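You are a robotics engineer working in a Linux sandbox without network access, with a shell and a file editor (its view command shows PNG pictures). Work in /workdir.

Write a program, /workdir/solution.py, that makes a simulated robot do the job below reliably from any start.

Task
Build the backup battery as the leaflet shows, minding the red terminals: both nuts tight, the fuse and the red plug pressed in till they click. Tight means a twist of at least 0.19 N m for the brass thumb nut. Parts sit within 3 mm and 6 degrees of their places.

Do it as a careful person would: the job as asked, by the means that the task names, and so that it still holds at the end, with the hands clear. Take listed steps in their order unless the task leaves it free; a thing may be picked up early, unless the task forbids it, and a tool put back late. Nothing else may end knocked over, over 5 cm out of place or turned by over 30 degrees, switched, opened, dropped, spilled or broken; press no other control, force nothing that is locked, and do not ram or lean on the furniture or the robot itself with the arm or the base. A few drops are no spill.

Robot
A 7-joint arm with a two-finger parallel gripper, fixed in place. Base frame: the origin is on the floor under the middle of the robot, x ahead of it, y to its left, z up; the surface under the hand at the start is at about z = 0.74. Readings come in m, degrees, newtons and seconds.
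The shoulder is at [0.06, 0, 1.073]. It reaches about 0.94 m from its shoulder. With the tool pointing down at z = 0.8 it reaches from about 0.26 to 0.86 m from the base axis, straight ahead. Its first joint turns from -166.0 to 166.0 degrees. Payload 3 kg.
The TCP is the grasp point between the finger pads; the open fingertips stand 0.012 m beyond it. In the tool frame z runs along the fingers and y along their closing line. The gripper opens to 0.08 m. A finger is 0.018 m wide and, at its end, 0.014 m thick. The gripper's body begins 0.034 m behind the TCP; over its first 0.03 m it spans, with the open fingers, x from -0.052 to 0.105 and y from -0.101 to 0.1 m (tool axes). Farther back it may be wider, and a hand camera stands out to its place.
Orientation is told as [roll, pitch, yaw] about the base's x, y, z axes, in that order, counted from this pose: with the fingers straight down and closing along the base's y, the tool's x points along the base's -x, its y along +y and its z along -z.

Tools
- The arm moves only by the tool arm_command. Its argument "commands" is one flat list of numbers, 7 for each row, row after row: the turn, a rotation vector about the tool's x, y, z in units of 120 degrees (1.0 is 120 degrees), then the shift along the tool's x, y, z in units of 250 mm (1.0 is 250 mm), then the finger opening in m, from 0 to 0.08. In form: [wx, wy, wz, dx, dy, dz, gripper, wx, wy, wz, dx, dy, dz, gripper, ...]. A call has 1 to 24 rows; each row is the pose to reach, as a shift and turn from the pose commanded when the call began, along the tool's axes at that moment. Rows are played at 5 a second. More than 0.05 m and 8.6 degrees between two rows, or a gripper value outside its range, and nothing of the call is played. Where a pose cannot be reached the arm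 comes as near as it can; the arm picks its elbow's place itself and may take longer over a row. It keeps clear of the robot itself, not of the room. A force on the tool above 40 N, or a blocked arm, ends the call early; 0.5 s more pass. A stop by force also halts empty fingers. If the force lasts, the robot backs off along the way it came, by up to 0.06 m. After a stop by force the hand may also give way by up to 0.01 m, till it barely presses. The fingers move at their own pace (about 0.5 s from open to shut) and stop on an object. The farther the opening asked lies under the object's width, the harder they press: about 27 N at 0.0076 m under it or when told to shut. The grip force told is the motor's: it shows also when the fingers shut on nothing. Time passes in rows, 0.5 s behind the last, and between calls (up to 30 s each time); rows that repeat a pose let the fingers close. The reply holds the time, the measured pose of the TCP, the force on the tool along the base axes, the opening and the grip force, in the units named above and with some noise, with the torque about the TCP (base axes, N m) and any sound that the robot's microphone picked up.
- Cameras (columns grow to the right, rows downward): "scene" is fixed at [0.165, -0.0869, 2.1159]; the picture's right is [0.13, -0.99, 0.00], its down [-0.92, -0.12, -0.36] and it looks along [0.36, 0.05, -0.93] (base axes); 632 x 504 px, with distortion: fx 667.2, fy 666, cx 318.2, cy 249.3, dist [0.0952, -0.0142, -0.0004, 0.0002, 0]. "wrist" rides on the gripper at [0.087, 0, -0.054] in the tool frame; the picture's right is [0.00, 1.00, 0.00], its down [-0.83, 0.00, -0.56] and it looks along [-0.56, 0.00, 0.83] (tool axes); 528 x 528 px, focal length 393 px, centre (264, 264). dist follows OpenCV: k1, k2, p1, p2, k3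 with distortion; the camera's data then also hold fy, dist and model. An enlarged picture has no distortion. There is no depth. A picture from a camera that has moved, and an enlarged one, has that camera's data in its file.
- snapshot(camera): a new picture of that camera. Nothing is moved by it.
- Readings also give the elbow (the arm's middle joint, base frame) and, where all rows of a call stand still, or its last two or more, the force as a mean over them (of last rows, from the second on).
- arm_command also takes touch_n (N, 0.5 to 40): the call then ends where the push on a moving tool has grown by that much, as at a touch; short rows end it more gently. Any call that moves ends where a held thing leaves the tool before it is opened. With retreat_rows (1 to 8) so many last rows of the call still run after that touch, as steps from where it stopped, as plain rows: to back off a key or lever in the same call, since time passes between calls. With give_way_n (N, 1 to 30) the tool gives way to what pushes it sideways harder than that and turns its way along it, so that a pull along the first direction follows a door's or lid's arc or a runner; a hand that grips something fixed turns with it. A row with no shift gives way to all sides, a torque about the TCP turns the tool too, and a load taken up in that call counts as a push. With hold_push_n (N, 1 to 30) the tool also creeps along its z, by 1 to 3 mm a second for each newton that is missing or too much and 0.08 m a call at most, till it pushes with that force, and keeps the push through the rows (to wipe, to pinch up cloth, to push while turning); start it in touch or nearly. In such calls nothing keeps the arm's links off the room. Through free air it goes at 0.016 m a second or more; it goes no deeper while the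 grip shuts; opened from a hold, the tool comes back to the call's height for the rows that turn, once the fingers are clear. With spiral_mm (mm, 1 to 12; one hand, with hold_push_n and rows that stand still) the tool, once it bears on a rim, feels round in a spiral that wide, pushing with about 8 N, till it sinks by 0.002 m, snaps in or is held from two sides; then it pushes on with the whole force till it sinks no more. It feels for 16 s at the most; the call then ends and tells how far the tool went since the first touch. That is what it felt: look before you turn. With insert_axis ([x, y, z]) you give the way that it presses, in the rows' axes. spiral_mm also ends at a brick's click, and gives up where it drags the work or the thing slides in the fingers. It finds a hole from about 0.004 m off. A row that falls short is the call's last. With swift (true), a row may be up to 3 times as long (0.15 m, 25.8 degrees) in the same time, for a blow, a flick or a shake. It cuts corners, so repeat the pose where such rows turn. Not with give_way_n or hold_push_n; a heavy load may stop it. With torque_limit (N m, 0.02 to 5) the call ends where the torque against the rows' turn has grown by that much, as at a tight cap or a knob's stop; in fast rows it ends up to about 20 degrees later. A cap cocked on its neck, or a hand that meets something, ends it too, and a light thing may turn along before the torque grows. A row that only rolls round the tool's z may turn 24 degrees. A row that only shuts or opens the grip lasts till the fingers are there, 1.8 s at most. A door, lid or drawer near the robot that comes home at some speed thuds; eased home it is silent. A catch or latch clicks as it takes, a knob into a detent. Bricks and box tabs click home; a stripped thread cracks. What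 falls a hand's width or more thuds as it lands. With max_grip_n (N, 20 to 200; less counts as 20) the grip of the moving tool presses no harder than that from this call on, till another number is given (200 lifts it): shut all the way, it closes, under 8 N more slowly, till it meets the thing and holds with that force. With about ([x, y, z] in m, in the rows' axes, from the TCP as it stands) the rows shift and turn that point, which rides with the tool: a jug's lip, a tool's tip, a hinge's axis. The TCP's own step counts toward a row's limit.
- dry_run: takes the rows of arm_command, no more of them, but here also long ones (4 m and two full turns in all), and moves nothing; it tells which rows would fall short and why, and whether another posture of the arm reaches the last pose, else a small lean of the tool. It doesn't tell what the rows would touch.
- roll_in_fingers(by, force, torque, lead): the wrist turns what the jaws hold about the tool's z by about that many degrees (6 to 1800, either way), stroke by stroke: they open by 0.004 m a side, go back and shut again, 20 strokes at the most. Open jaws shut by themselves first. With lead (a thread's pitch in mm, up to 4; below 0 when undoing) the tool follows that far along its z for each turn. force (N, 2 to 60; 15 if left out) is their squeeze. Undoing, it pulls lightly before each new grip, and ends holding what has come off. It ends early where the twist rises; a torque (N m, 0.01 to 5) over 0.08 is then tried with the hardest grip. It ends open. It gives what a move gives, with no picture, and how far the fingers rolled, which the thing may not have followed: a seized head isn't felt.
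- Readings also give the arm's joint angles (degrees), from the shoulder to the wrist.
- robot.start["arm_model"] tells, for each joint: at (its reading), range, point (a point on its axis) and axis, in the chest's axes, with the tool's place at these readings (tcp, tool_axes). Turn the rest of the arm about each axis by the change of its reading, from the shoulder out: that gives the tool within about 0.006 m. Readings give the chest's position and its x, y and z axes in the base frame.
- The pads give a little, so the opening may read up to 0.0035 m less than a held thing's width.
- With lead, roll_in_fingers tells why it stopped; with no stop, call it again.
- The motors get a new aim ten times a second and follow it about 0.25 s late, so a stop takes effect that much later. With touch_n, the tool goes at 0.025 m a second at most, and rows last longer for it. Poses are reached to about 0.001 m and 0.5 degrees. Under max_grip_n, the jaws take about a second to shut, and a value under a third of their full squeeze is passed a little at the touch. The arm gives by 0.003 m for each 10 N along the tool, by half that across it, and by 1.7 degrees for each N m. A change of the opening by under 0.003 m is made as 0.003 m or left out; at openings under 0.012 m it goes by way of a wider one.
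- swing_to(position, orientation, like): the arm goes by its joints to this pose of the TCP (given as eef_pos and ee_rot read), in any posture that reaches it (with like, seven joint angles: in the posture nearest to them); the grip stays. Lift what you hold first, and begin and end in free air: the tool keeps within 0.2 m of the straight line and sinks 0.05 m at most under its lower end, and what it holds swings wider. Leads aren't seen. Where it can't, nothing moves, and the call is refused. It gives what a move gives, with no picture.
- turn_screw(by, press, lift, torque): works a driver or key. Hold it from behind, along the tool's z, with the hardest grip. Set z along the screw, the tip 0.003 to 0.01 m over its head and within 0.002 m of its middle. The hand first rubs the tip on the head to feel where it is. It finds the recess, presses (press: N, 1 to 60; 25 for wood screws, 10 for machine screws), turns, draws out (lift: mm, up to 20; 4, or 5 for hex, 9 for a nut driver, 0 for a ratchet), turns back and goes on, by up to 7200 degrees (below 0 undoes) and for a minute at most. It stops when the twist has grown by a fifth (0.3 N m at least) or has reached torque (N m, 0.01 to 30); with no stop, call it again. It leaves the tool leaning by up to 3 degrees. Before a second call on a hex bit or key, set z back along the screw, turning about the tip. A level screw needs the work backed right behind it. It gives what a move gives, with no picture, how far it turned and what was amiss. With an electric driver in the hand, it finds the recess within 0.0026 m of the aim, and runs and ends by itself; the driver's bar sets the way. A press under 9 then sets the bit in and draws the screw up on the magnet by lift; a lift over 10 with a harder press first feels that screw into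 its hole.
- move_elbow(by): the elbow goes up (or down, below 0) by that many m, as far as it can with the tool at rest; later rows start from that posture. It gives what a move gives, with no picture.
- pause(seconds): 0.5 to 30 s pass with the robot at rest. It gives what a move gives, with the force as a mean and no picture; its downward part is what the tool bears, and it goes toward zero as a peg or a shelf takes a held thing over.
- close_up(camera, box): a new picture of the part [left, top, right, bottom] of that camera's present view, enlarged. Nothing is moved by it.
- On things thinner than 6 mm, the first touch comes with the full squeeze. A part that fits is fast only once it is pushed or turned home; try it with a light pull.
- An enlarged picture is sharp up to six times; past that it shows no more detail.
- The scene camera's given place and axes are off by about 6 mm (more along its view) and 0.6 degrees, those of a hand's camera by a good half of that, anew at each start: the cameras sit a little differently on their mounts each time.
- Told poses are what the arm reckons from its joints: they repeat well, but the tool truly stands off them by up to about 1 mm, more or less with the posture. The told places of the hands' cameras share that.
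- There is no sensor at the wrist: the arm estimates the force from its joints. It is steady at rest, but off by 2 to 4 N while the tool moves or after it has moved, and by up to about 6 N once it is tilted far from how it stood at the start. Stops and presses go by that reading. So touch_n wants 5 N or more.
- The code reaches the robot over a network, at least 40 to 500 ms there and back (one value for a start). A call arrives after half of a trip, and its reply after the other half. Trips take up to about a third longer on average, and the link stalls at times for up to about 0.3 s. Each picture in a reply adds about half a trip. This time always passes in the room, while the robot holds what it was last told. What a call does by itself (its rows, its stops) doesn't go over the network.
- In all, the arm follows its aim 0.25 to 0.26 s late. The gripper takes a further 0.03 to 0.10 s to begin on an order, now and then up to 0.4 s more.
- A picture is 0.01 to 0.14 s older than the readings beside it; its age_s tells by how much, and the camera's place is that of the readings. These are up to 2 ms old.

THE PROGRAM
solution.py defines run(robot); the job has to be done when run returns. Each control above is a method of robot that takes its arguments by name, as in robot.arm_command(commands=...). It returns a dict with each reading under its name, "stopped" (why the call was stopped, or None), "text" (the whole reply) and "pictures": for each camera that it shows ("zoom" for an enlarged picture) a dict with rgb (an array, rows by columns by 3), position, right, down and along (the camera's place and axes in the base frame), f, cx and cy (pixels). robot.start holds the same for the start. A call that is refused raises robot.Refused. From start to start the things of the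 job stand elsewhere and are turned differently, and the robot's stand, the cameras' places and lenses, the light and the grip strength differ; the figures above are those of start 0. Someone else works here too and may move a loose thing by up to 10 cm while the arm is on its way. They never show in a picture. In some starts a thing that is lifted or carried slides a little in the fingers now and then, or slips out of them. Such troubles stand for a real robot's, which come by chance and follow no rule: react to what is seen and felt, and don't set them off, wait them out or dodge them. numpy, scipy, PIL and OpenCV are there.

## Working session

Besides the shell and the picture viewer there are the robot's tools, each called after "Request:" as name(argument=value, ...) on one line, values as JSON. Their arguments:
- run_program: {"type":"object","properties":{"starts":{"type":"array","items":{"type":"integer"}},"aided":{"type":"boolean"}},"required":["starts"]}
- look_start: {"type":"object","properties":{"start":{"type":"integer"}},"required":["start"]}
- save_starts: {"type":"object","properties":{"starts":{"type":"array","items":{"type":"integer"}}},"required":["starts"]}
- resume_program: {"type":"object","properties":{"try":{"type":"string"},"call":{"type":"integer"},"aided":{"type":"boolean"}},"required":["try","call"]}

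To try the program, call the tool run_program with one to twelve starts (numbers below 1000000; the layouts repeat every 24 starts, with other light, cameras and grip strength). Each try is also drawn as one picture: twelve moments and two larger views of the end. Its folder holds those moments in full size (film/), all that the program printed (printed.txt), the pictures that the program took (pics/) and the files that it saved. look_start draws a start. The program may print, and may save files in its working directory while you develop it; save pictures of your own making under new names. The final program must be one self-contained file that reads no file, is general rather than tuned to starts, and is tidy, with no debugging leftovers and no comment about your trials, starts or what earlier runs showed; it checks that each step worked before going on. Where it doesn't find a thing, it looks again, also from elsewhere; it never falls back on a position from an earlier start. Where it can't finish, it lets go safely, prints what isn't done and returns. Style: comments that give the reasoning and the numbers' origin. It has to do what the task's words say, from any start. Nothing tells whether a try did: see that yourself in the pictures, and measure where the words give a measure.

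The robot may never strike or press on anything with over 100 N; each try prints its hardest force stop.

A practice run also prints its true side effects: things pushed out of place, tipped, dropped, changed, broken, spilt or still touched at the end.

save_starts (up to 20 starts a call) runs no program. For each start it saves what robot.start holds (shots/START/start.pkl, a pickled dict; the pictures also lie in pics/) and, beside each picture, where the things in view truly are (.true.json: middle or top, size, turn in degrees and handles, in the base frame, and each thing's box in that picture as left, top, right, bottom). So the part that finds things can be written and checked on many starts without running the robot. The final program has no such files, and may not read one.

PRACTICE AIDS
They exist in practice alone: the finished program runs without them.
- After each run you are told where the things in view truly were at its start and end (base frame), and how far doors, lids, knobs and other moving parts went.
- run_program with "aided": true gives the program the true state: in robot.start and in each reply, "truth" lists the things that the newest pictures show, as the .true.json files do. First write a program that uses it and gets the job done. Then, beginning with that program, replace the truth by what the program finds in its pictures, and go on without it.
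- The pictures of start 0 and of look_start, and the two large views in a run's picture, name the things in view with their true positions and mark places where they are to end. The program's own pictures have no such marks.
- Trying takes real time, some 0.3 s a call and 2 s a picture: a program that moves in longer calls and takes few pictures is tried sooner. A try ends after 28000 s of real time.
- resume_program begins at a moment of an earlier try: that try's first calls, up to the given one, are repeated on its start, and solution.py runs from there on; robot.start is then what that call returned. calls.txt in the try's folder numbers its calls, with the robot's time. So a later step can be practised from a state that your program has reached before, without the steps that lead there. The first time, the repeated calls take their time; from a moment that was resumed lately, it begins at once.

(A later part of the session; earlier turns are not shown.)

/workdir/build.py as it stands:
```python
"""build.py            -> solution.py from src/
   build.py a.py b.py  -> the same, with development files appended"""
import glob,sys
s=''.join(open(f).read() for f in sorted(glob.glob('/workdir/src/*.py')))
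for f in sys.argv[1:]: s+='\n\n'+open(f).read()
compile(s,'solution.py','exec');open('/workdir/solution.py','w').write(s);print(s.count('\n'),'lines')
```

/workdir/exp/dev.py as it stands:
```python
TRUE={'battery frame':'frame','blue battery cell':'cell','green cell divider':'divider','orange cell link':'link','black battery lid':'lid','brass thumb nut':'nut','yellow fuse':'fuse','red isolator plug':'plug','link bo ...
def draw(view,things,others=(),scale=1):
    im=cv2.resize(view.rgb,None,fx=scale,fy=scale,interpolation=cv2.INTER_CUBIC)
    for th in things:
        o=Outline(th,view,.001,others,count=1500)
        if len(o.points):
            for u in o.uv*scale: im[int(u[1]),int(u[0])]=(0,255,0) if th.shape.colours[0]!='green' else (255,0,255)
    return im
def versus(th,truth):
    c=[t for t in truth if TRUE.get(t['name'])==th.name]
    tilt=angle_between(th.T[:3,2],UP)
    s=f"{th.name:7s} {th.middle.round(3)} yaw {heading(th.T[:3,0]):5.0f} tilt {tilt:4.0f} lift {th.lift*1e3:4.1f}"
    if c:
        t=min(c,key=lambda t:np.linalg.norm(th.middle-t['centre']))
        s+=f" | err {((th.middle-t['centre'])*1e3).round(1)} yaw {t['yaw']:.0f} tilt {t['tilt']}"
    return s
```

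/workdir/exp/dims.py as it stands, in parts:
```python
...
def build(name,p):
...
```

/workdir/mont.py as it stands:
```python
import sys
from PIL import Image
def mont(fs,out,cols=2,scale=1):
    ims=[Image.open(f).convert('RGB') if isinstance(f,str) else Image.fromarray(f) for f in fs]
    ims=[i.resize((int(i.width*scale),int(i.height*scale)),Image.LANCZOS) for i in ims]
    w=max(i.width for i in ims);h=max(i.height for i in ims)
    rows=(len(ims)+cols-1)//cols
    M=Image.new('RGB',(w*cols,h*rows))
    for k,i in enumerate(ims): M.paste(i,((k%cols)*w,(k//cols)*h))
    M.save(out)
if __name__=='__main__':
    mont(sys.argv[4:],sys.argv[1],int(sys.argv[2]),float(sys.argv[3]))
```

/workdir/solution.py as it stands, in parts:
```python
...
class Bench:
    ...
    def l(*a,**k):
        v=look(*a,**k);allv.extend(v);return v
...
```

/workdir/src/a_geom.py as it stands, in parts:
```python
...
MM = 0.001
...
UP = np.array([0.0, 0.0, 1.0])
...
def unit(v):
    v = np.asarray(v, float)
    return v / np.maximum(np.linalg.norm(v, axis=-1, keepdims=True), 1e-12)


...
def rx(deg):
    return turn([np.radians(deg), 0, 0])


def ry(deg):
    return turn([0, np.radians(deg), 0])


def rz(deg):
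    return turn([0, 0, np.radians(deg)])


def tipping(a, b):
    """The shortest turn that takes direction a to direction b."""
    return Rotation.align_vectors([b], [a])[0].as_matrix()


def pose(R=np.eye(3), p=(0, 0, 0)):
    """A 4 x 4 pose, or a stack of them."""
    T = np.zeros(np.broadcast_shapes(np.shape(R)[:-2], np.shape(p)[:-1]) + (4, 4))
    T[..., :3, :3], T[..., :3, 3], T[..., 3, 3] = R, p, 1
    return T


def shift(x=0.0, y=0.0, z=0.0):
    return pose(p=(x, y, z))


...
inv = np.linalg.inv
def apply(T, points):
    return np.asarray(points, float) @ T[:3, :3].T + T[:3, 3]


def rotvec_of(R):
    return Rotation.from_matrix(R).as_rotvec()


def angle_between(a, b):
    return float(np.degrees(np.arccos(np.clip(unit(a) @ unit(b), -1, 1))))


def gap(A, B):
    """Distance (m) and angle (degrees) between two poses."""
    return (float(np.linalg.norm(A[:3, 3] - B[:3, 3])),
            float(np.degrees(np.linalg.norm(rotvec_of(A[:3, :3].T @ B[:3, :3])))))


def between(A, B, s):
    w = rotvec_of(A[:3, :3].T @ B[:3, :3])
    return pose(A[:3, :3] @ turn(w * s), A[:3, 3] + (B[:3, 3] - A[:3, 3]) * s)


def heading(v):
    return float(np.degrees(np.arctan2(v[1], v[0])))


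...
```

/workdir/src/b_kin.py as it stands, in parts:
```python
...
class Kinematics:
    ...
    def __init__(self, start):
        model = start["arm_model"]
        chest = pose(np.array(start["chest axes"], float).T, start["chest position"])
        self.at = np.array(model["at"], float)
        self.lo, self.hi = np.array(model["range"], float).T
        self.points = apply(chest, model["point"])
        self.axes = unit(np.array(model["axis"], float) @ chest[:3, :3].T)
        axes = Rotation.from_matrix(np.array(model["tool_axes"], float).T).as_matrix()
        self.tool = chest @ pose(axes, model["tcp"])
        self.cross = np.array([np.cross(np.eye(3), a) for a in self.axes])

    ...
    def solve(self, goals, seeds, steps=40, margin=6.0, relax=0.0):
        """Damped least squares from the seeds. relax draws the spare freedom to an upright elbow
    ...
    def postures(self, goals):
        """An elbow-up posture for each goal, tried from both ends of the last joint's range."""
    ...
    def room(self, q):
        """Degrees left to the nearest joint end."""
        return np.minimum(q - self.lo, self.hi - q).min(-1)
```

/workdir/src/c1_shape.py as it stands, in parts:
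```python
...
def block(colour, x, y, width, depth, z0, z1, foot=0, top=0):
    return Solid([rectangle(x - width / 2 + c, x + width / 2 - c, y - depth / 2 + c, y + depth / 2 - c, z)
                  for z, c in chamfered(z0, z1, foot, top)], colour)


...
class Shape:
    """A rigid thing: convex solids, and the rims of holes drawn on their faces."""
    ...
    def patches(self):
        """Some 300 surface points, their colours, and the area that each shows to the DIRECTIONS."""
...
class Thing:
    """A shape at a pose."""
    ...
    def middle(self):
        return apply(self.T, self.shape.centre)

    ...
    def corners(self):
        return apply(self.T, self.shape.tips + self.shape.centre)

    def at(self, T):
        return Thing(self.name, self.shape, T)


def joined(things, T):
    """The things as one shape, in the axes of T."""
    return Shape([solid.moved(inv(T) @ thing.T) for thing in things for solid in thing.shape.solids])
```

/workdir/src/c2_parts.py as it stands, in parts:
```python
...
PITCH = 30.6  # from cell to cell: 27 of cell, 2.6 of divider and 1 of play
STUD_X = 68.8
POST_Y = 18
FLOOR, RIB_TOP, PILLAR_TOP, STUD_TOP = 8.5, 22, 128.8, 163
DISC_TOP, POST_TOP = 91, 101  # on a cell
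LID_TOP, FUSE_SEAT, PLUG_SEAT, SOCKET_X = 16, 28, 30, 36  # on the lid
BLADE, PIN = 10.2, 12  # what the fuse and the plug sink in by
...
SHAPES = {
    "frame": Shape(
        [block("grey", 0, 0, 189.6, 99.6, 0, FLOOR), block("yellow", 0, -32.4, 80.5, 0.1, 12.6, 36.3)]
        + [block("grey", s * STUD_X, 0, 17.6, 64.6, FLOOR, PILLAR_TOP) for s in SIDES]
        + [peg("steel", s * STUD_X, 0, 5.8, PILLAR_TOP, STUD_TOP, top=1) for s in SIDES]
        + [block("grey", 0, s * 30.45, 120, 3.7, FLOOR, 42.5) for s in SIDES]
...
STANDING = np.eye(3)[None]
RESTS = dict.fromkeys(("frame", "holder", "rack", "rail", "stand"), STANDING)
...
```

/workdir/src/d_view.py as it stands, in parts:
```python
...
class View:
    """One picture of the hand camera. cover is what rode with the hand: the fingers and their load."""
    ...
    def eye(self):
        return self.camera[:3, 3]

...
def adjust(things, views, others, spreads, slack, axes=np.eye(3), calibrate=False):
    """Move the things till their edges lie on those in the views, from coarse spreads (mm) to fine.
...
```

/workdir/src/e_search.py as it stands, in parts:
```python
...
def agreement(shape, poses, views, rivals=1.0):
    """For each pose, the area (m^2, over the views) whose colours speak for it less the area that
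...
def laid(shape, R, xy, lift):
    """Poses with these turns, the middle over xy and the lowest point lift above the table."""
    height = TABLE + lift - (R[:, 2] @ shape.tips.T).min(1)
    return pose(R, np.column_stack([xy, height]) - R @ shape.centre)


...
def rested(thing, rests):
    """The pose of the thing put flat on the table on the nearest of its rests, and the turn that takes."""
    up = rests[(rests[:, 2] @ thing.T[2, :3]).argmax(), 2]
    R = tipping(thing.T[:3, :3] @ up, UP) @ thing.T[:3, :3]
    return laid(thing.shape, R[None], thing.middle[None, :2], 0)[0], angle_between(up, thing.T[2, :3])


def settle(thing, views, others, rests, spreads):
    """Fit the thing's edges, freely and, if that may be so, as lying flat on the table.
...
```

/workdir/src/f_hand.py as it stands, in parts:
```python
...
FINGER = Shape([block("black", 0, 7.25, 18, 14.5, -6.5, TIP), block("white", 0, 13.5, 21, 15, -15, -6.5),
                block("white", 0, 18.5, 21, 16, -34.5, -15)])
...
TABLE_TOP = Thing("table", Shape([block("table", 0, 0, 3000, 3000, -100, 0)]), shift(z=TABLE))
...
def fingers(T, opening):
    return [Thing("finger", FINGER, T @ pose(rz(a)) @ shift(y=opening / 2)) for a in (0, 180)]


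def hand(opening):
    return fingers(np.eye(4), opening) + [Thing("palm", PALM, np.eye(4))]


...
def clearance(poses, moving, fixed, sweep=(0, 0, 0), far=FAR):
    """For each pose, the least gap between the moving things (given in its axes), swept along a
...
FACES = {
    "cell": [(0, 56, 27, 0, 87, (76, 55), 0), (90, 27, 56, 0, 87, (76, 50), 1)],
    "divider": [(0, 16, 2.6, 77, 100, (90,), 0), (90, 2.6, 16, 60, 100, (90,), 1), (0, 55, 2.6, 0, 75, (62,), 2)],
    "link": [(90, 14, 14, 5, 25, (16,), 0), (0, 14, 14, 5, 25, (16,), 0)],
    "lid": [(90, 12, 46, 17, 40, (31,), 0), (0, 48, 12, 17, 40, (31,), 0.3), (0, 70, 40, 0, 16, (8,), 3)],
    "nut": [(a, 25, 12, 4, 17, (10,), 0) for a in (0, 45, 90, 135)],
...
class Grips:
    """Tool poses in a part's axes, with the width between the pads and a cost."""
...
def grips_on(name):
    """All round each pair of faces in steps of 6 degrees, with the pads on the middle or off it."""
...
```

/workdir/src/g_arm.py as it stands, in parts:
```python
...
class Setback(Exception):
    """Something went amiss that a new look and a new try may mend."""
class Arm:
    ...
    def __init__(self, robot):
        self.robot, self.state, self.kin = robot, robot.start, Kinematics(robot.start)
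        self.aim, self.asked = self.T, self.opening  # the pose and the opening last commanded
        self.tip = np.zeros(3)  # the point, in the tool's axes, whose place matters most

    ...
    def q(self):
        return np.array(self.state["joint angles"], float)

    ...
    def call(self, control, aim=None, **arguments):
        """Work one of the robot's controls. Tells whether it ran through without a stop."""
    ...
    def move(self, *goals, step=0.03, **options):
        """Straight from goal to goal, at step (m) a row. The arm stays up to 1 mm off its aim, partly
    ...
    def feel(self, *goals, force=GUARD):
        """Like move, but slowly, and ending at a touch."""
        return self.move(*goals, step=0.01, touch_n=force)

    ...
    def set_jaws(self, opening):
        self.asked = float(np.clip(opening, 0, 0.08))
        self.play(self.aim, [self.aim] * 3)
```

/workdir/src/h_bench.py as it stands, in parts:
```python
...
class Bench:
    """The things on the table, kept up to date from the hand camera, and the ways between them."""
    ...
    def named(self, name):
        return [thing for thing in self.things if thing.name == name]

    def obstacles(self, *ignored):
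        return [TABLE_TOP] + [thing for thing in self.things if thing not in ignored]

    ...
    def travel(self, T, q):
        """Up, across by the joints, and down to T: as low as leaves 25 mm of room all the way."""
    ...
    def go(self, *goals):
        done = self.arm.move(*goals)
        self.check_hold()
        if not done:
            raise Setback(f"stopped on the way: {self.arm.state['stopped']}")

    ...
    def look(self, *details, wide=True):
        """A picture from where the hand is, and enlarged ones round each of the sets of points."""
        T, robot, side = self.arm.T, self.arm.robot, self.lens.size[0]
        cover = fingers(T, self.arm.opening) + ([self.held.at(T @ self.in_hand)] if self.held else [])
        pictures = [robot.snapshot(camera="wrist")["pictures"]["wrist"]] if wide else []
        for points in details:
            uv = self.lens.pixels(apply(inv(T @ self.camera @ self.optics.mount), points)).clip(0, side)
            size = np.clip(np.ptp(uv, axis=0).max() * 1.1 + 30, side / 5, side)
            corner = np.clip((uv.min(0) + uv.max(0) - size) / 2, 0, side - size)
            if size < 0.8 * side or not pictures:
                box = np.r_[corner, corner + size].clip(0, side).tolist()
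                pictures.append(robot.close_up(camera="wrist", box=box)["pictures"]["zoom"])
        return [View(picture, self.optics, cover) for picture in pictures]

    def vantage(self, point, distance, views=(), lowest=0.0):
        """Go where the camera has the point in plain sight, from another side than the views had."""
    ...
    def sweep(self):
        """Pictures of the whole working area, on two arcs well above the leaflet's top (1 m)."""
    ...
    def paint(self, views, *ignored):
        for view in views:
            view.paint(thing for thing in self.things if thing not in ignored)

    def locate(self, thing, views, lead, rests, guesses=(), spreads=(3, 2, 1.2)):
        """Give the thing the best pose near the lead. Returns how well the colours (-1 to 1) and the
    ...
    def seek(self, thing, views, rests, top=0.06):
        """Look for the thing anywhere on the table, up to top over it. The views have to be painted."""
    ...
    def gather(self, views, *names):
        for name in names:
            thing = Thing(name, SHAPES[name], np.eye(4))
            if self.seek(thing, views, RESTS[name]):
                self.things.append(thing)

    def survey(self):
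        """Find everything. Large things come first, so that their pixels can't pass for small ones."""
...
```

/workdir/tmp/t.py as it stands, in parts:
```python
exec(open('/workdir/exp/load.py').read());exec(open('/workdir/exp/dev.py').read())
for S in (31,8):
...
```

```bash
cd /workdir; sed -i 's/self.aim, self.asked = self.T, self.opening  #/self.aim, self.asked = self.T, min(self.opening, 0.08)  #/' src/g_arm.py
cat > src/i_plan.py <<'EOF'


# ---------------------------------------------------------------- the leaflet's steps

class Seat:
    """Where a part belongs: its pose in the frame's axes (mm), the earlier parts that it fits to
    (0 is the frame, 1 the first cell put in, and so on), and the gate: how far over the seat it first
    meets them. aside is how far it keeps off a pillar till it is past that pillar's top."""

    def __init__(self, label, name, place, on, gate, spin=0, aside=0):
        self.label, self.name, self.on, self.gate, self.aside = label, name, on, gate * MM, aside * MM
        self.T = pose(rz(spin), np.array(place) * MM)


CELL_GATE, DIVIDER_GATE = 42.5 - FLOOR, FLOOR + 88 - RIB_TOP
LINK_Z, LID_Z, LINK_GATE = FLOOR + DISC_TOP, PILLAR_TOP + LID_TOP, POST_TOP - DISC_TOP
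SEATS = [
    Seat("the frame", "frame", (0, 0, 0), (), 0),
    # Cells 1 and 3 have their red terminals at the back, then cells 2 and 4 have them in front.
    Seat("cell 1", "cell", (-1.5 * PITCH, 0, FLOOR), (0,), CELL_GATE, aside=2.5),
    Seat("cell 3", "cell", (0.5 * PITCH, 0, FLOOR), (0,), CELL_GATE),
    Seat("cell 2", "cell", (-0.5 * PITCH, 0, FLOOR), (0,), CELL_GATE, spin=180),
    Seat("cell 4", "cell", (1.5 * PITCH, 0, FLOOR), (0,), CELL_GATE, spin=180, aside=-1.8),
    Seat("the left divider", "divider", (-PITCH, 0, RIB_TOP), (1, 3), DIVIDER_GATE),
    Seat("the middle divider", "divider", (0, 0, RIB_TOP), (3, 2), DIVIDER_GATE),
    Seat("the right divider", "divider", (PITCH, 0, RIB_TOP), (2, 4), DIVIDER_GATE),
    Seat("the rear link", "link", (0, POST_Y, LINK_Z), (3, 2), LINK_GATE),
    Seat("the left front link", "link", (-PITCH, -POST_Y, LINK_Z), (1, 3), LINK_GATE),
    Seat("the right front link", "link", (PITCH, -POST_Y, LINK_Z), (2, 4), LINK_GATE),
    Seat("the lid", "lid", (0, 0, PILLAR_TOP), (0,), STUD_TOP - PILLAR_TOP),
    Seat("the left nut", "nut", (-STUD_X, 0, LID_Z), (0,), STUD_TOP - LID_Z),
    Seat("the right nut", "nut", (STUD_X, 0, LID_Z), (0,), STUD_TOP - LID_Z),
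    Seat("the fuse", "fuse", (-SOCKET_X, 0, PILLAR_TOP + FUSE_SEAT - BLADE), (11,), BLADE),
    Seat("the plug", "plug", (SOCKET_X, 0, PILLAR_TOP + PLUG_SEAT - PIN), (11,), PIN),
]


def seat_pose(seat, built):
    """The seat as the parts that it fits to now stand."""
    poses = [built[k].T @ inv(SEATS[k].T) @ seat.T for k in seat.on]
    T = between(poses[0], poses[-1], 0.5)
    return pose(tipping(T[:3, 2], UP) @ T[:3, :3], T[:3, 3])


# ---------------------------------------------------------------- choosing grips

HOVER = 0.09  # from this far over a grip the hand camera has the part in the middle of its picture
PUT_DOWN = {  # the ways that a part stays put on the bare table
    "cell": [np.eye(3), ry(90), ry(-90), rx(90), rx(-90)], "link": [np.eye(3), rx(90), rx(-90)],
    "nut": [np.eye(3), rx(90)], "lid": [rx(28)], "divider": [ry(90), ry(-90)],
    "fuse": [ry(90), ry(-90)], "plug": [ry(108), ry(-108)]}


def ajar(width):
    """The least opening that frees a part; under 12 mm the jaws would go by way of a wider one."""
    return max(width + 5 * MM, 13 * MM)


def way_up(tools):
    """The way out of a grip: as near to straight up as the pads' faces allow."""
    return unit(UP - tools[..., 2:3, 1] * tools[..., :3, 1])


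class Station:
    """A pose of a part, what each grip costs there (inf where it won't do), and the arm's postures."""

    def __init__(self, bench, part, T, grips, seat=None, room=1 * MM):
        self.T, self.seat = T, seat
        self.rise = HOVER
        if seat:  # 12 mm over the top of all that is built
            top = max(thing.corners[:, 2].max() for thing in bench.built)
            self.rise = top + 12 * MM - part.at(T).corners[:, 2].min()
        tools, kin = T @ grips.poses, bench.arm.kin
        self.costs, self.postures = np.full(len(tools), np.inf), np.zeros((len(tools), 7))
        gaps, ways = np.zeros(len(tools)), way_up(tools) * self.rise
        for width in np.unique(grips.widths):
            k = np.nonzero((grips.widths == width) & (tools[:, 2, 2] < -0.15) & (np.abs(tools[:, 2, 1]) < 0.65))[0]
            k = k[clearance(tools[k], hand(ajar(width)), [TABLE_TOP, part.at(T)], ways[k], 2 * MM) > 0]
            gaps[k] = clearance(tools[k], hand(ajar(width)), bench.obstacles(part), ways[k], 7 * MM)
        k = np.nonzero(gaps > room)[0]
        if len(k):
            low, reached = kin.postures(tools[k])
            high, lifted = kin.solve(pose(p=ways[k]) @ tools[k], low, steps=20)
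            lean = np.degrees(np.arccos(-tools[k, 2, 2].clip(-1)))
            cramped = (20 - np.minimum(kin.room(low), kin.room(high))).clip(0) / 14
            cost = (lean / 45) ** 2 + 2 * (1 - gaps[k] / (7 * MM)) ** 2 + 2 * cramped ** 2
            self.costs[k], self.postures[k] = np.where(reached & lifted, cost, np.inf), high


class Planner:
    REGRIP = 4  # the cost of putting a part down and taking it anew

    def __init__(self, bench):
        self.bench, self.grips = bench, {name: grips_on(name) for name in FACES}

    def goals(self, part, seat, grips, **options):
        T = seat_pose(seat, self.bench.built)
        return [Station(self.bench, part, T @ twin, grips, seat, **options) for twin in TWINS[part.name]]

    def layovers(self, part, grips):
        """Stations on the two barest handy spots of the table."""
        bench = self.bench
        places, radius = bench.places[::3, ::3], np.linalg.norm(bench.places[::3, ::3, :2], axis=2)
        free = np.minimum(bench.margin[::3, ::3], 0.15)
        for thing in bench.things:
            if thing is not part:
                outside = np.abs(apply(inv(thing.T), places) - thing.shape.centre) - thing.shape.size / 2
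                free = np.minimum(free, np.linalg.norm(outside.clip(0), axis=2))
        merit = free - 0.3 * np.abs(radius - 0.52) - 0.06 * np.linalg.norm(places - bench.built[0].middle, axis=2)
        stations = []
        for _ in range(2):
            spot = places.reshape(-1, 3)[merit.argmax()]
            merit[np.linalg.norm(places - spot, axis=2) < 0.15] = -1
            for k, rest in enumerate(PUT_DOWN[part.name]):
                if k == 0 or angle_between(rest[2], part.T[2, :3]) < 100:
                    R = np.array([rz(yaw) @ rest for yaw in range(0, 360, 45)])
                    stations += [Station(bench, part, T, grips) for T in laid(part.shape, R, np.tile(spot[:2], (8, 1)), 0)]
        return stations

    def onward(self, goals, layovers, grips):
        """For each station, the cost of the cheapest chain of grips from there to a goal."""
        stations = goals + layovers
        left = np.r_[np.zeros(len(goals)), np.full(len(layovers), np.inf)]
        costs = np.array([station.costs for station in stations])
        for _ in range(3):
            arriving = (costs + left[:, None]).min(0) + grips.costs
            left = np.minimum(left, (costs + arriving).min(1) + self.REGRIP)
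        return stations, costs + left[:, None]

    def plan(self, parts, seat):
        """Which of the parts to take, with which grip, and the station to take it to; None if none will do."""
        grips = self.grips[seat.name]
        goals = self.goals(parts[0], seat, grips)
        starts = [Station(self.bench, part, part.T, grips) for part in parts]
        stations, costs = self.onward(goals, [], grips)
        totals = np.array([start.costs for start in starts])[:, None] + grips.costs + costs
        if totals.min() > 2 * self.REGRIP:
            stations, costs = self.onward(goals, self.layovers(parts[0], grips), grips)
            totals = np.array([start.costs for start in starts])[:, None] + grips.costs + costs
        if np.isfinite(totals.min()):
            p, s, g = np.unravel_index(totals.argmin(), totals.shape)
            self.cost = totals.min()
            return parts[p], Grips(grips.poses[[g]], grips.widths[[g]], [0]), stations[s]
EOF
cat >> src/c2_parts.py <<'EOF'

# The turns that leave a part looking and fitting the same.
TWINS = {name: [pose(rz(a)) for a in range(0, 360, step)] for name, step in dict(
    cell=360, lid=360, divider=180, link=180, fuse=180, plug=180, nut=45).items()}
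EOF
cat >> src/h_bench.py <<'EOF'

    # ---- keeping up to date

    def shows(self, thing, views):
        """How well the painted views' colours bear the thing out, -1 to 1; None if they hardly see it."""
        score, area = (a[0] for a in agreement(thing.shape, thing.T[None], views, rivals=0))
        return score / area if area > 0.4 * np.median(thing.shape.patches[2].sum(1)) else None

    def recover(self, thing):
        """Find a thing that isn't where it was: look round its old place, then everywhere."""
        if thing in self.built:
            thing = Thing("battery", joined(self.built, self.built[0].T), self.built[0].T)
        old, sought = thing.T, self.built if thing.name == "battery" else [thing]
        views = []
        for everywhere in (False, True):
            if everywhere:
                views = self.sweep()
            else:
                for _ in range(3):
                    self.vantage(apply(old, thing.shape.centre), 0.36, views, lowest=0.2)
                    views += self.look()
            self.paint(views, *sought)
            if self.seek(thing, views, RESTS.get(thing.name, STANDING), top=0.21):
                if thing.name == "battery":
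                    self.shift_battery(thing.T)
                return
        thing.T = old
        raise Setback(f"the {thing.name} is nowhere to be seen")

    def shift_battery(self, T):
        change = T @ inv(self.built[0].T)
        for thing in self.built:
            thing.T = change @ thing.T

    def check_around(self, view, *ignored):
        """Someone may have moved things: whatever the view should show and doesn't is looked for."""
        self.paint([view])
        for thing in self.things:
            if thing.name != "leaflet" and thing not in self.built[1:] + list(ignored):
                fit = self.shows(thing, [view])
                if fit is not None and fit < 0:
                    self.recover(thing)
                    raise Setback(f"a {thing.name} had been moved")

    def inspect(self, part):
        """Fit a loose part closely from where the hand hovers."""
        views, old = self.look(part.corners), part.T
        self.check_around(views[0], part)
        self.paint(views + part.views, part)
        settle(part, views, self.things, RESTS[part.name], (4, 2, 1))
        if (self.shows(part, views) or -1) < 0.15:
            part.T = old
            self.recover(part)
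            raise Setback(f"the {part.name} had been moved")
        part.views = views + (part.views[:3] if gap(old, part.T)[0] < 4 * MM else [])
        self.fit = self.locate(part, part.views, part.middle, RESTS[part.name], [part.T], (2, 1.2, 0.7))
        part.T = min((part.T @ twin for twin in TWINS[part.name]), key=lambda T: gap(T, old)[1])

    def sight_load(self, views):
        """Fit the held part in the fingers. The pads square it up, but it may slide and swivel on them."""
        load, T = views[0].cover[-1], self.arm.T
        edges = adjust([load], views, self.things, (3, 1.5, 0.8, 0.5), (1, 10, 3, 4, 0.6, 4), T[:3, :3])[0]
        self.fit = edges
        self.in_hand = inv(T) @ load.T
        self.arm.tip = self.in_hand[:3, 3]

    def sight_battery(self, views, seat):
        """Fit the frame and the parts that the seat goes by. The slack in height and tilt takes up the
        arm's own error in this posture, so that the fit is true as seen from the hand."""
        frame = self.built[0]
        fitted = frame.at(rested(frame, STANDING)[0])
        others = [thing for thing in self.things if thing is not frame]
        edges = adjust([fitted], views, others, (3, 1.5, 0.8, 0.5), (0.15, 0.15, 5, 5, 5, 0.6))[0]
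        self.shift_battery(fitted.T)
        self.fit = [edges]
        for k in seat.on:
            if k:
                self.fit += adjust([self.built[k]], views, self.things, (1, 0.6, 0.4), (0.3, 0.3, 0.7, 0.6, 0.6, 0.3))
EOF
cat > src/j_job.py <<'EOF'


# ---------------------------------------------------------------- the job

class Job:
    def __init__(self, robot):
        self.arm = Arm(robot)
        self.bench = Bench(self.arm)
        self.planner = Planner(self.bench)

    def take(self, part, grip):
        """Hover over the part, look, go down and grip it."""
        arm, bench = self.arm, self.bench
        G, width = grip.poses[0], grip.widths[0]
        tool, station = part.T @ G, Station(bench, part, part.T, grip)
        arm.set_jaws(max(width + 14 * MM, 0.05))
        bench.travel(pose(p=way_up(tool) * HOVER) @ tool, station.postures[0])
        bench.inspect(part)
        tool = part.T @ G
        if np.isinf(Station(bench, part, part.T, grip, room=0.5 * MM).costs[0]) or gap(arm.T, tool)[1] > 20:
            raise Setback(f"the {part.name} lies otherwise than it seemed")
        way = way_up(tool)
        openings = [ajar(width) + extra * MM for extra in (0, 3, 6, 10)]
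        gaps = [clearance(tool, hand(o), bench.obstacles(part)[1:], way * HOVER, 3 * MM)[0] for o in openings]
        arm.set_jaws(max(o for o, g in zip(openings, gaps) if g >= gaps[0] - 0.1 * MM))
        bench.go(pose(p=way * 0.04) @ tool)
        if not (arm.feel(pose(p=way * 0.006) @ tool) and arm.feel(tool)):
            arm.move(pose(p=way * HOVER) @ tool)
            raise Setback(f"the fingers met something on the way to the {part.name}")
        arm.set_jaws(0)
        if not -5 * MM < arm.opening - width < 2 * MM:
            arm.set_jaws(ajar(width) + 3 * MM)
            arm.move(pose(p=way * HOVER) @ tool)
            raise Setback(f"the grip on the {part.name} failed")
        bench.things.remove(part)
        bench.held, bench.in_hand, part.views = part, inv(G), []
        arm.feel(shift(z=0.02) @ tool)
        bench.go(pose(p=way * HOVER) @ tool)

    def load_corners(self):
        return self.bench.held.at(self.arm.T @ self.bench.in_hand).corners

    def let_go(self, width):
        arm, bench = self.arm, self.bench
        part, part.T = bench.held, arm.T @ bench.in_hand
        arm.set_jaws(ajar(width))
        bench.things.append(part)
        bench.held, arm.tip = None, np.zeros(3)
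        way = way_up(arm.aim)
        arm.feel(pose(p=way * 0.025) @ arm.aim)
        bench.go(pose(p=way * (HOVER - 0.025)) @ arm.aim)

    def put_down(self, station, width):
        arm, bench = self.arm, self.bench
        bench.sight_load(bench.look(self.load_corners(), wide=False))
        grip = Grips([inv(bench.in_hand)], [width], [0])
        tool = station.T @ grip.poses[0]
        bench.travel(shift(z=HOVER) @ tool, Station(bench, bench.held, station.T, grip, room=0).postures[0])
        bench.sight_load(bench.look(self.load_corners(), wide=False))
        tool = station.T @ inv(bench.in_hand)
        bench.go(shift(z=0.02) @ tool)
        arm.feel(tool)
        self.let_go(width)

    def insert(self, station, width):
        arm, bench, seat = self.arm, self.bench, station.seat
        twin = min(TWINS[seat.name], key=lambda twin: gap(seat_pose(seat, bench.built) @ twin, station.T)[1])

        def tool(up, x=0.0, y=0.0):
            return seat_pose(seat, bench.built) @ shift(x, y, up) @ twin @ inv(bench.in_hand)

        def sight():
            views = bench.look(np.vstack([self.load_corners(), bench.held.at(tool(seat.gate) @ bench.in_hand).corners]))
            bench.sight_load(views)
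            bench.sight_battery(views, seat)

        grip = Grips([inv(bench.in_hand)], [width], [0])
        bench.travel(tool(station.rise), Station(bench, bench.held, station.T, grip, seat, room=0).postures[0])
        sight()
        if seat.aside:
            past = (PILLAR_TOP - FLOOR - 10) * MM
            aside = seat.aside * np.cos(np.radians(heading(seat.T[:3, 0])))
            if not arm.feel(tool(past + 0.02, aside), tool(past, aside), tool(past - 0.03, aside / 3)):
                raise Setback("met the pillar")
        if station.rise > seat.gate + 0.025:
            if not arm.feel(tool(seat.gate + 0.012)):
                raise Setback("met something over the seat")
            sight()
        for attempt in range(5):
            for _ in range(4):
                arm.feel(tool(seat.gate + 0.005))
                arm.feel(tool(seat.gate + 0.0015))
                if np.linalg.norm((arm.T @ bench.in_hand - tool(0) @ bench.in_hand)[:2, 3]) < 0.3 * MM:
                    break
            if arm.feel(tool(seat.gate - 0.005)) and arm.feel(tool(0.006)):
                arm.feel(tool(0))
                break
            arm.move(tool(seat.gate + 0.008))
            sight()
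        else:
            raise Setback("it won't go in")
        self.let_go(width)

    def verify(self, part, seat):
        bench = self.bench
        views = bench.look(part.corners)
        bench.sight_battery(views, seat)
        part.T = min((seat_pose(seat, bench.built) @ twin for twin in TWINS[seat.name]), key=lambda T: gap(T, part.T)[1])
        nominal = part.T
        edges = adjust([part], views, bench.things, (2, 1, 0.5), (2, 2, 2, 1.5, 1.5, 1.5))[0]
        self.result = edges, inv(nominal) @ part.T
        part.T = min((part.T @ twin for twin in TWINS[seat.name]), key=lambda T: gap(T, seat_pose(seat, bench.built))[1])
        bench.built.append(part)

    def install(self, seat):
        bench = self.bench
        for _ in range(8):
            try:
                parts = [part for part in bench.named(seat.name) if part not in bench.built]
                if not parts:
                    views = bench.sweep()
                    bench.paint(views)
                    bench.gather(views, seat.name)
                    continue
                plan = self.planner.plan(parts, seat)
                if plan is None:
                    raise Setback("no grip will do")
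                part, grip, station = plan
                self.take(part, grip)
                if station.seat is None:
                    self.put_down(station, grip.widths[0])
                    continue
                self.insert(station, grip.widths[0])
                self.verify(part, seat)
                return True
            except Setback as setback:
                print(f"{seat.label}: {setback}")
                if bench.held:
                    raise
        return False
EOF
cat > exp/devrun.py <<'EOF'
import os,pickle,time,sys,traceback,copy
exec(open('/workdir/exp/dev.py').read())
np.set_printoptions(precision=2,suppress=True,linewidth=170)
START=os.getcwd().split('start')[-1]
LOG=open('log.txt','w');T0=time.time();J=[None];NV=[0]
def log(*a): print(f'[{J[0].arm.robot.n if J[0] else 0:4d} {J[0].arm.state["t"] if J[0] else 0:6.1f}]',*a,file=LOG,flush=True)
_print=print
def print(*a,**k):
    if not k: log('PRINT',*a)
    _print(*a,**k)
class Counting:
    def __init__(s,r,start=None,n=0): s.r=r;s.start=start or r.start;s.n=n;s.Refused=r.Refused;s.truth=s.start.get('truth')
    def __getattr__(s,k):
        def f(**a):
            s.n+=1;r=getattr(s.r,k)(**a)
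            if r.get('truth'): s.truth=r['truth']
            extra=[l for l in r['text'].split('\n') if l.split(':')[0] not in KNOWN] if k not in('snapshot','close_up') else []
            if r.get('stopped') or extra: log('   !',k,r.get('stopped'),'F',r.get('wrist_force'),'g',r.get('opening'),extra)
            return r
        return f
KNOWN={'t','eef_pos','ee_rot','wrist_force','mean force','torque','opening','grip_force','joint angles','elbow','chest position','chest axes',"joints allow a turn about the tool's z of",'truth'}
def six(D): return f'{D[:3,3]*1e3}mm {np.degrees(rotvec_of(D[:3,:3]))}deg'
def after(cls,name):
    def deco(f):
        old=getattr(cls,name)
        def new(self,*a,**k):
            pre=f(self,*a,**k)
            if pre is not None: next(pre)
            r=old(self,*a,**k)
            if pre is not None:
                try: pre.send(r)
                except StopIteration: pass
            return r
        setattr(cls,name,new)
    return deco
def save(views,things,others,tag):
    NV[0]+=1;n=f'v{J[0].arm.robot.n:04d}_{tag}'
    cv2.imwrite(n+'.jpg',np.hstack([draw(v,things,others) for v in views[:2]])[...,::-1])
def pic(v): return dict(rgb=v.rgb,position=v.told[:3,3],right=v.told[:3,0],down=v.told[:3,1],along=v.told[:3,2],f=v.f,cx=v.middle[0],cy=v.middle[1])
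def checkpoint(job,tag):
    b=job.bench
    pickle.dump(dict(n=job.arm.robot.n,start=job.arm.robot.start,mount=b.optics.mount,white=b.optics.white,margin=b.margin,
      things=[(t.name,t.T,t.shape.size,[(pic(v),[c.T for c in v.cover[:2]]) for v in t.views[:3]] if t not in b.built else []) for t in b.things],built=[b.things.index(t) for t in b.built],asked=job.arm.asked,aim=job.arm.aim),open(f'cp_{tag}.pkl','wb'))
    log('checkpoint',tag,'real',round(time.time()-T0))
def restore(robot,path):
    c=pickle.load(open(path,'rb'));job=Job(Counting(robot,c['start'],c['n']));b=job.bench;J[0]=job
    b.optics.mount,b.optics.white,b.margin=c['mount'],c['white'],c['margin']
    for name,T,size,views in c['things']:
        b.things.append(Thing(name,SHAPES.get(name) or Shape([block("table",0,29,size[0]/MM,60,0,305)]),T))
        b.things[-1].views=[View(p,b.optics,[Thing('finger',FINGER,T) for T in cov]) for p,cov in views]
    b.built=[b.things[k] for k in c['built']];job.arm.asked=c['asked']
    if robot.start is not c['start']: job.arm.call('pause',c['aim'],seconds=.5)
    return job
EOF
cat > exp/hooks.py <<'EOF'
@after(Planner,'plan')
def _(s,parts,seat):
    t=time.time();r=yield
    if r:
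        part,g,st=r;A=part.T@g.poses[0];B=st.T@g.poses[0]
        log('plan',seat.label,'cost %.1f'%s.cost,'at',part.middle,'w',g.widths[0]*1e3,'tcp',g.poses[0][:3,3]*1e3,'lean %.0f>%.0f'%(angle_between(A[:3,2],-UP),angle_between(B[:3,2],-UP)),'seat' if st.seat else f'table {st.T[:3,3]}','%.1fs'%(time.time()-t))
@after(Bench,'inspect')
def _(s,part):
    old=part.T;yield
    log('  inspect',np.array(s.fit),six(inv(old)@part.T),'lift %.1f tilt %.0f'%(part.lift*1e3,angle_between(part.T[:3,2],UP)));save(part.views,[part],s.things,'insp')
@after(Bench,'sight_load')
def _(s,views):
    old=s.in_hand;yield
    log('  load %.2f'%s.fit,six(inv(old)@s.in_hand),'g',s.arm.opening)
@after(Bench,'sight_battery')
def _(s,views,seat):
    old=seat_pose(seat,s.built);yield
    log('  battery',np.array(s.fit),six(inv(old)@seat_pose(seat,s.built)));save(views,s.built+views[0].cover[2:],s.things,'bat')
@after(Job,'verify')
def _(s,part,seat):
    yield
    log('VERIFY',seat.label,'%.2f'%s.result[0],six(s.result[1]))
@after(Bench,'survey')
def _(b):
    yield
    log('mount',six(b.optics.mount),' '.join(t.name for t in b.things))
EOF
cat > tmp/x.py <<'EOF'
def run(robot):
    job=Job(Counting(robot));J[0]=job
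    try:
        job.bench.survey();checkpoint(job,0)
        for k,seat in enumerate(SEATS[1:12],1):
            if not job.install(seat): break
            checkpoint(job,k)
    except Exception: log(traceback.format_exc())
EOF
python3 build.py exp/devrun.py exp/hooks.py tmp/x.py
```

```text
1672 lines
```

Request:
run_program(starts=[0])

```text
start 0: the program ran to its end; ended at 289 s after 225 calls; force stops 0; side effects: bb sheet3 is still touched; picture: runs/011_start0/film.png
truly, at the start (base frame, m): battery frame middle [0.643, -0.114, 0.821], turned -88.0 degrees; blue battery cell middle [0.621, 0.326, 0.79], turned -75.0 degrees; blue battery cell middle [0.581, 0.108, 0.79], turned 83.0 degrees; blue battery cell middle [0.762, 0.168, 0.79], turned -168.0 degrees; blue battery cell middle [0.578, 0.268, 0.79], turned 90.0 degrees; green cell divider middle [0.669, 0.164, 0.796], turned -85.0 degrees; orange cell link middle [0.48, -0.413, 0.753], turned -170.0 degrees; green cell divider middle [0.673, 0.121, 0.796], turned -85.0 degrees; orange cell link middle [0.74, -0.192, 0.753], turned -6.0 degrees; green cell divider middle [0.676, 0.084, 0.796], turned -85.0 degrees; orange cell link middle [0.756, -0.143, 0.753], turned -152.0 degrees; black battery lid middle [0.878, -0.243, 0.764], turned -4.0 degrees; brass thumb nut middle [0.59, 0.016, 0.748], turned -86.0 degrees; brass thumb nut middle [0.556, -0.122, 0.748], turned -64.0 degrees; yellow fuse middle [0.641, 0.019, 0.744], turned -65.0 degrees; red isolator plug middle [0.461, -0.355, 0.749], turned 105.0 degrees
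truly, at the end (base frame, m): battery frame middle [0.643, -0.114, 0.821], turned -88.0 degrees; blue battery cell middle [0.643, -0.099, 0.799], turned 92.0 degrees; blue battery cell middle [0.645, -0.16, 0.799], turned 92.0 degrees; blue battery cell middle [0.644, -0.129, 0.799], turned -88.0 degrees; blue battery cell middle [0.641, -0.069, 0.799], turned -88.0 degrees; green cell divider middle [0.669, 0.164, 0.796], turned -85.0 degrees; orange cell link middle [0.48, -0.413, 0.753], turned -170.0 degrees; green cell divider middle [0.673, 0.122, 0.796], turned -85.0 degrees; orange cell link middle [0.74, -0.192, 0.753], turned -6.0 degrees; green cell divider middle [0.641, -0.084, 0.893], turned 89.0 degrees; orange cell link middle [0.756, -0.143, 0.753], turned -152.0 degrees; black battery lid middle [0.878, -0.243, 0.764], turned -4.0 degrees; brass thumb nut middle [0.59, 0.016, 0.748], turned -86.0 degrees; brass thumb nut middle [0.556, -0.122, 0.748], turned -64.0 degrees; yellow fuse middle [0.641, 0.019, 0.744], turned -65.0 degrees; red isolator plug middle [0.461, -0.355, 0.749], turned 105.0 degrees
the left divider: it won't go in
```

```bash
cd /workdir; cat runs/011*/log.txt | cut -c1-260
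```

```text
[  45   54.7] mount [-2.69  0.53  1.99]mm [-0.24  0.27  0.16]deg leaflet frame cell cell cell cell rack divider divider divider lid fuse plug link link link stand rail holder nut nut
[  45   54.7] checkpoint 0 real 45
[  45   54.7] plan cell 1 cost 1.0 at [0.58 0.27 0.79] w 56.0 tcp [ 1.79  0.   81.52] lean 18>18 seat 0.4s
[  50   71.6]   inspect [0.8  0.63] [-0.26  0.26  0.  ]mm [-0.   -0.    0.03]deg lift -0.0 tilt 0
[  62   89.6]   load 0.84 [-0.2  -0.72 -0.19]mm [-0.06 -0.3  -0.16]deg g 0.0559
[  62   89.6]   battery [0.58] [ 0.07 -0.38  0.17]mm [0.  0.  0.1]deg
[  66   96.3]   load 0.83 [-0.4  -0.17 -0.06]mm [-0.    0.27  0.02]deg g 0.0559
[  66   96.3]   battery [0.67] [-0.02 -0.02 -0.47]mm [-0.   -0.   -0.06]deg
[  78  108.5]   battery [0.65] [-0.13  0.14  0.08]mm [ 0.   -0.   -0.02]deg
[  78  108.5] VERIFY cell 1 0.74 [1.34 0.47 0.72]mm [ 0.04 -0.59 -0.04]deg
[  78  108.5] checkpoint 1 real 89
[  78  108.5] plan cell 3 cost 0.3 at [0.76 0.17 0.79] w 56.0 tcp [-0.61  0.   81.77] lean 6>6 seat 0.4s
[  84  115.7]   inspect [0.84 0.66] [ 0.33 -0.1  -0.  ]mm [-0.    0.    0.18]deg lift -0.0 tilt 0
[  95  132.7]   load 0.85 [-0.76 -0.05  0.61]mm [0.06 0.22 0.07]deg g 0.0559
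[  95  132.7]   battery [0.56] [-0.11  0.31  0.5 ]mm [0.   0.   0.02]deg
[  98  138.4]   load 0.88 [ 0.6  -0.24  0.01]mm [-0.   -0.24  0.  ]deg g 0.0559
[  98  138.4]   battery [0.65] [ 0.23  0.01 -0.43]mm [ 0.   -0.   -0.07]deg
[ 108  148.5]   battery [0.68] [-0.13  0.5  -0.02]mm [-0.    0.    0.07]deg
[ 108  148.5] VERIFY cell 3 0.84 [-0.8   0.26  1.09]mm [ 0.02  0.35 -0.19]deg
[ 108  148.5] checkpoint 2 real 122
[ 108  148.5] plan cell 2 cost 0.3 at [0.62 0.33 0.79] w 56.0 tcp [-0.61  0.   81.77] lean 6>6 seat 0.4s
[ 114  155.6]   inspect [0.75 0.63] [ 0.14 -0.08 -0.  ]mm [ 0.    0.   -0.11]deg lift -0.0 tilt 0
[ 125  173.6]   load 0.79 [-0.06  0.41  0.01]mm [-0.08  0.19 -0.  ]deg g 0.0559
[ 125  173.6]   battery [0.46] [0.18 0.88 0.4 ]mm [ 0.    0.   -0.11]deg
[ 128  179.3]   load 0.86 [0.59 0.08 0.38]mm [ 0.04 -0.29 -0.03]deg g 0.0559
[ 128  179.3]   battery [0.69] [-0.02  0.03 -0.42]mm [ 0.   -0.    0.05]deg
[ 138  189.7]   battery [0.72] [-0.13 -0.08 -0.15]mm [0.   0.   0.08]deg
[ 138  189.7] VERIFY cell 2 0.83 [-0.59 -0.13  1.21]mm [ 0.06  0.52 -0.06]deg
[ 138  189.7] checkpoint 3 real 160
[ 138  189.7] plan cell 4 cost 1.3 at [0.58 0.11 0.79] w 56.0 tcp [ 1.21  0.   81.67] lean 12>12 seat 0.3s
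[ 144  198.4]   inspect [0.79 0.65] [0.17 0.04 0.  ]mm [-0.    0.   -0.12]deg lift -0.0 tilt 0
[ 156  215.4]   load 0.82 [ 0.06 -0.02 -0.38]mm [ 0.   -0.29 -0.1 ]deg g 0.0559
[ 156  215.4]   battery [0.58] [-0.01 -0.37  0.29]mm [-0.   -0.   -0.03]deg
[ 160  222.2]   load 0.81 [-0.21  0.32  0.02]mm [-0.01  0.1   0.01]deg g 0.0559
[ 160  222.2]   battery [0.64] [ 0.14  0.06 -0.18]mm [-0.    0.   -0.15]deg
[ 170  232.5]   battery [0.69] [-0.11 -0.1  -0.07]mm [ 0.   -0.    0.07]deg
[ 170  232.5] VERIFY cell 4 0.75 [ 1.04 -0.08  0.99]mm [-0.08 -0.51  0.  ]deg
[ 170  232.5] checkpoint 4 real 201
[ 170  232.5] plan the left divider cost 1.2 at [0.68 0.08 0.8 ] w 16.0 tcp [ 0.29  0.   92.78] lean 6>6 seat 0.8s
[ 176  240.4]   inspect [0.88 0.69] [-1.92 -0.06 -1.39]mm [-0.12  2.98 -0.01]deg lift 4.5 tilt 3
[ 188  258.8]   load 0.51 [ 0.23 -0.39 -6.76]mm [0.16 0.8  0.27]deg g 0.0152
[ 188  258.8]   battery [0.58 0.61 0.57] [ 0.01 -0.63  0.59]mm [ 0.   -0.    0.05]deg
[ 191  262.4]   load 0.51 [ 0.07 -0.7  -0.63]mm [-0.57 -0.32  1.92]deg g 0.0152
[ 191  262.4]   battery [0.63 0.66 0.69] [ 0.02  0.01 -0.38]mm [-0.   -0.    0.02]deg
[ 194  264.8]    ! arm_command stopped in row 1: the force on the tool changed by as much as was asked; the commanded pose now lies on the row's line, as far along as the tool got F [1.0, 0.2, -1.4] g 0.0152 ["stopped in row 1: the force on the tool changed by
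[ 197  267.0]   load 0.63 [-0.61 -1.15  0.08]mm [-0.68  0.57 -0.9 ]deg g 0.0152
[ 197  267.0]   battery [0.64 0.67 0.68] [-0.06  0.21 -0.07]mm [ 0.   -0.   -0.03]deg
[ 200  269.4]    ! arm_command stopped in row 1: the force on the tool changed by as much as was asked; the commanded pose now lies on the row's line, as far along as the tool got F [0.6, -0.6, -0.4] g 0.0152 ["stopped in row 1: the force on the tool changed b
[ 203  271.4]   load 0.63 [-0.11  0.19 -0.17]mm [-0.13 -0.4  -0.68]deg g 0.0152
[ 203  271.4]   battery [0.64 0.67 0.7 ] [-0.01  0.28 -0.12]mm [ 0.   -0.    0.03]deg
[ 206  273.8]    ! arm_command stopped in row 1: the force on the tool changed by as much as was asked; the commanded pose now lies on the row's line, as far along as the tool got F [1.0, 0.2, 0.9] g 0.0152 ["stopped in row 1: the force on the tool changed by 
[ 209  275.9]   load 0.57 [-0.46 -0.92 -1.57]mm [-0.54  0.58  2.63]deg g 0.0152
[ 209  275.9]   battery [0.64 0.68 0.75] [ 0.02 -0.25  0.02]mm [-0.    0.   -0.04]deg
[ 212  278.2]    ! arm_command stopped in row 1: the force on the tool changed by as much as was asked; the commanded pose now lies on the row's line, as far along as the tool got F [0.1, 1.4, -0.4] g 0.0154 ["stopped in row 1: the force on the tool changed by
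[ 215  280.3]   load 0.59 [-0.52 -0.84 -0.61]mm [-0.57  0.48  0.06]deg g 0.0154
[ 215  280.3]   battery [0.62 0.66 0.65] [0.1  0.08 0.05]mm [0.   0.   0.01]deg
[ 222  286.2]    ! arm_command stopped in row 1: the force on the tool changed by as much as was asked; the commanded pose now lies on the row's line, as far along as the tool got F [1.0, 1.0, -0.1] g 0.0154 ["stopped in row 1: the force on the tool changed by
[ 225  288.4]   load 0.62 [-0.72 -1.08 -0.39]mm [-0.4   0.2  -0.18]deg g 0.0154
[ 225  288.4]   battery [0.63 0.69 0.73] [-0.32 -0.    0.13]mm [ 0.   -0.    0.04]deg
[ 225  288.4] PRINT the left divider: it won't go in
[ 225  288.4] Traceback (most recent call last):
  File "solution.py", line 1670, in run
    if not job.install(seat): break
           ~~~~~~~~~~~^^^^^^
  File "solution.py", line 1572, in install
    self.insert(station, grip.widths[0])
    ~~~~~~~~~~~^^^^^^^^^^^^^^^^^^^^^^^^^
  File "solution.py", line 1540, in insert
    raise Setback("it won't go in")
<run_path>.Setback: it won't go in
```

```bash
cd /workdir
ls runs/011_start0 | tr '\n' ' '; cd runs/011_start0; python3 /workdir/mont.py /workdir/tmp/a.png 1 1.2 v0176_insp.jpg v0191_bat.jpg
```

```text
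calls.txt cp_0.pkl cp_1.pkl cp_2.pkl cp_3.pkl cp_4.pkl film film.png log.txt pics printed.txt solution.py v0050_insp.jpg v0062_bat.jpg v0066_bat.jpg v0078_bat.jpg v0084_insp.jpg v0095_bat.jpg v0098_bat.jpg v0108_bat.jpg v0114_insp.jpg v0125_bat.jpg v0128_bat.jpg v0138_bat.jpg v0144_insp.jpg v0156_bat.jpg v0160_bat.jpg v0170_bat.jpg v0176_insp.jpg v0188_bat.jpg v0191_bat.jpg v0197_bat.jpg v0203_bat.jpg v0209_bat.jpg v0215_bat.jpg v0225_bat.jpg 
```

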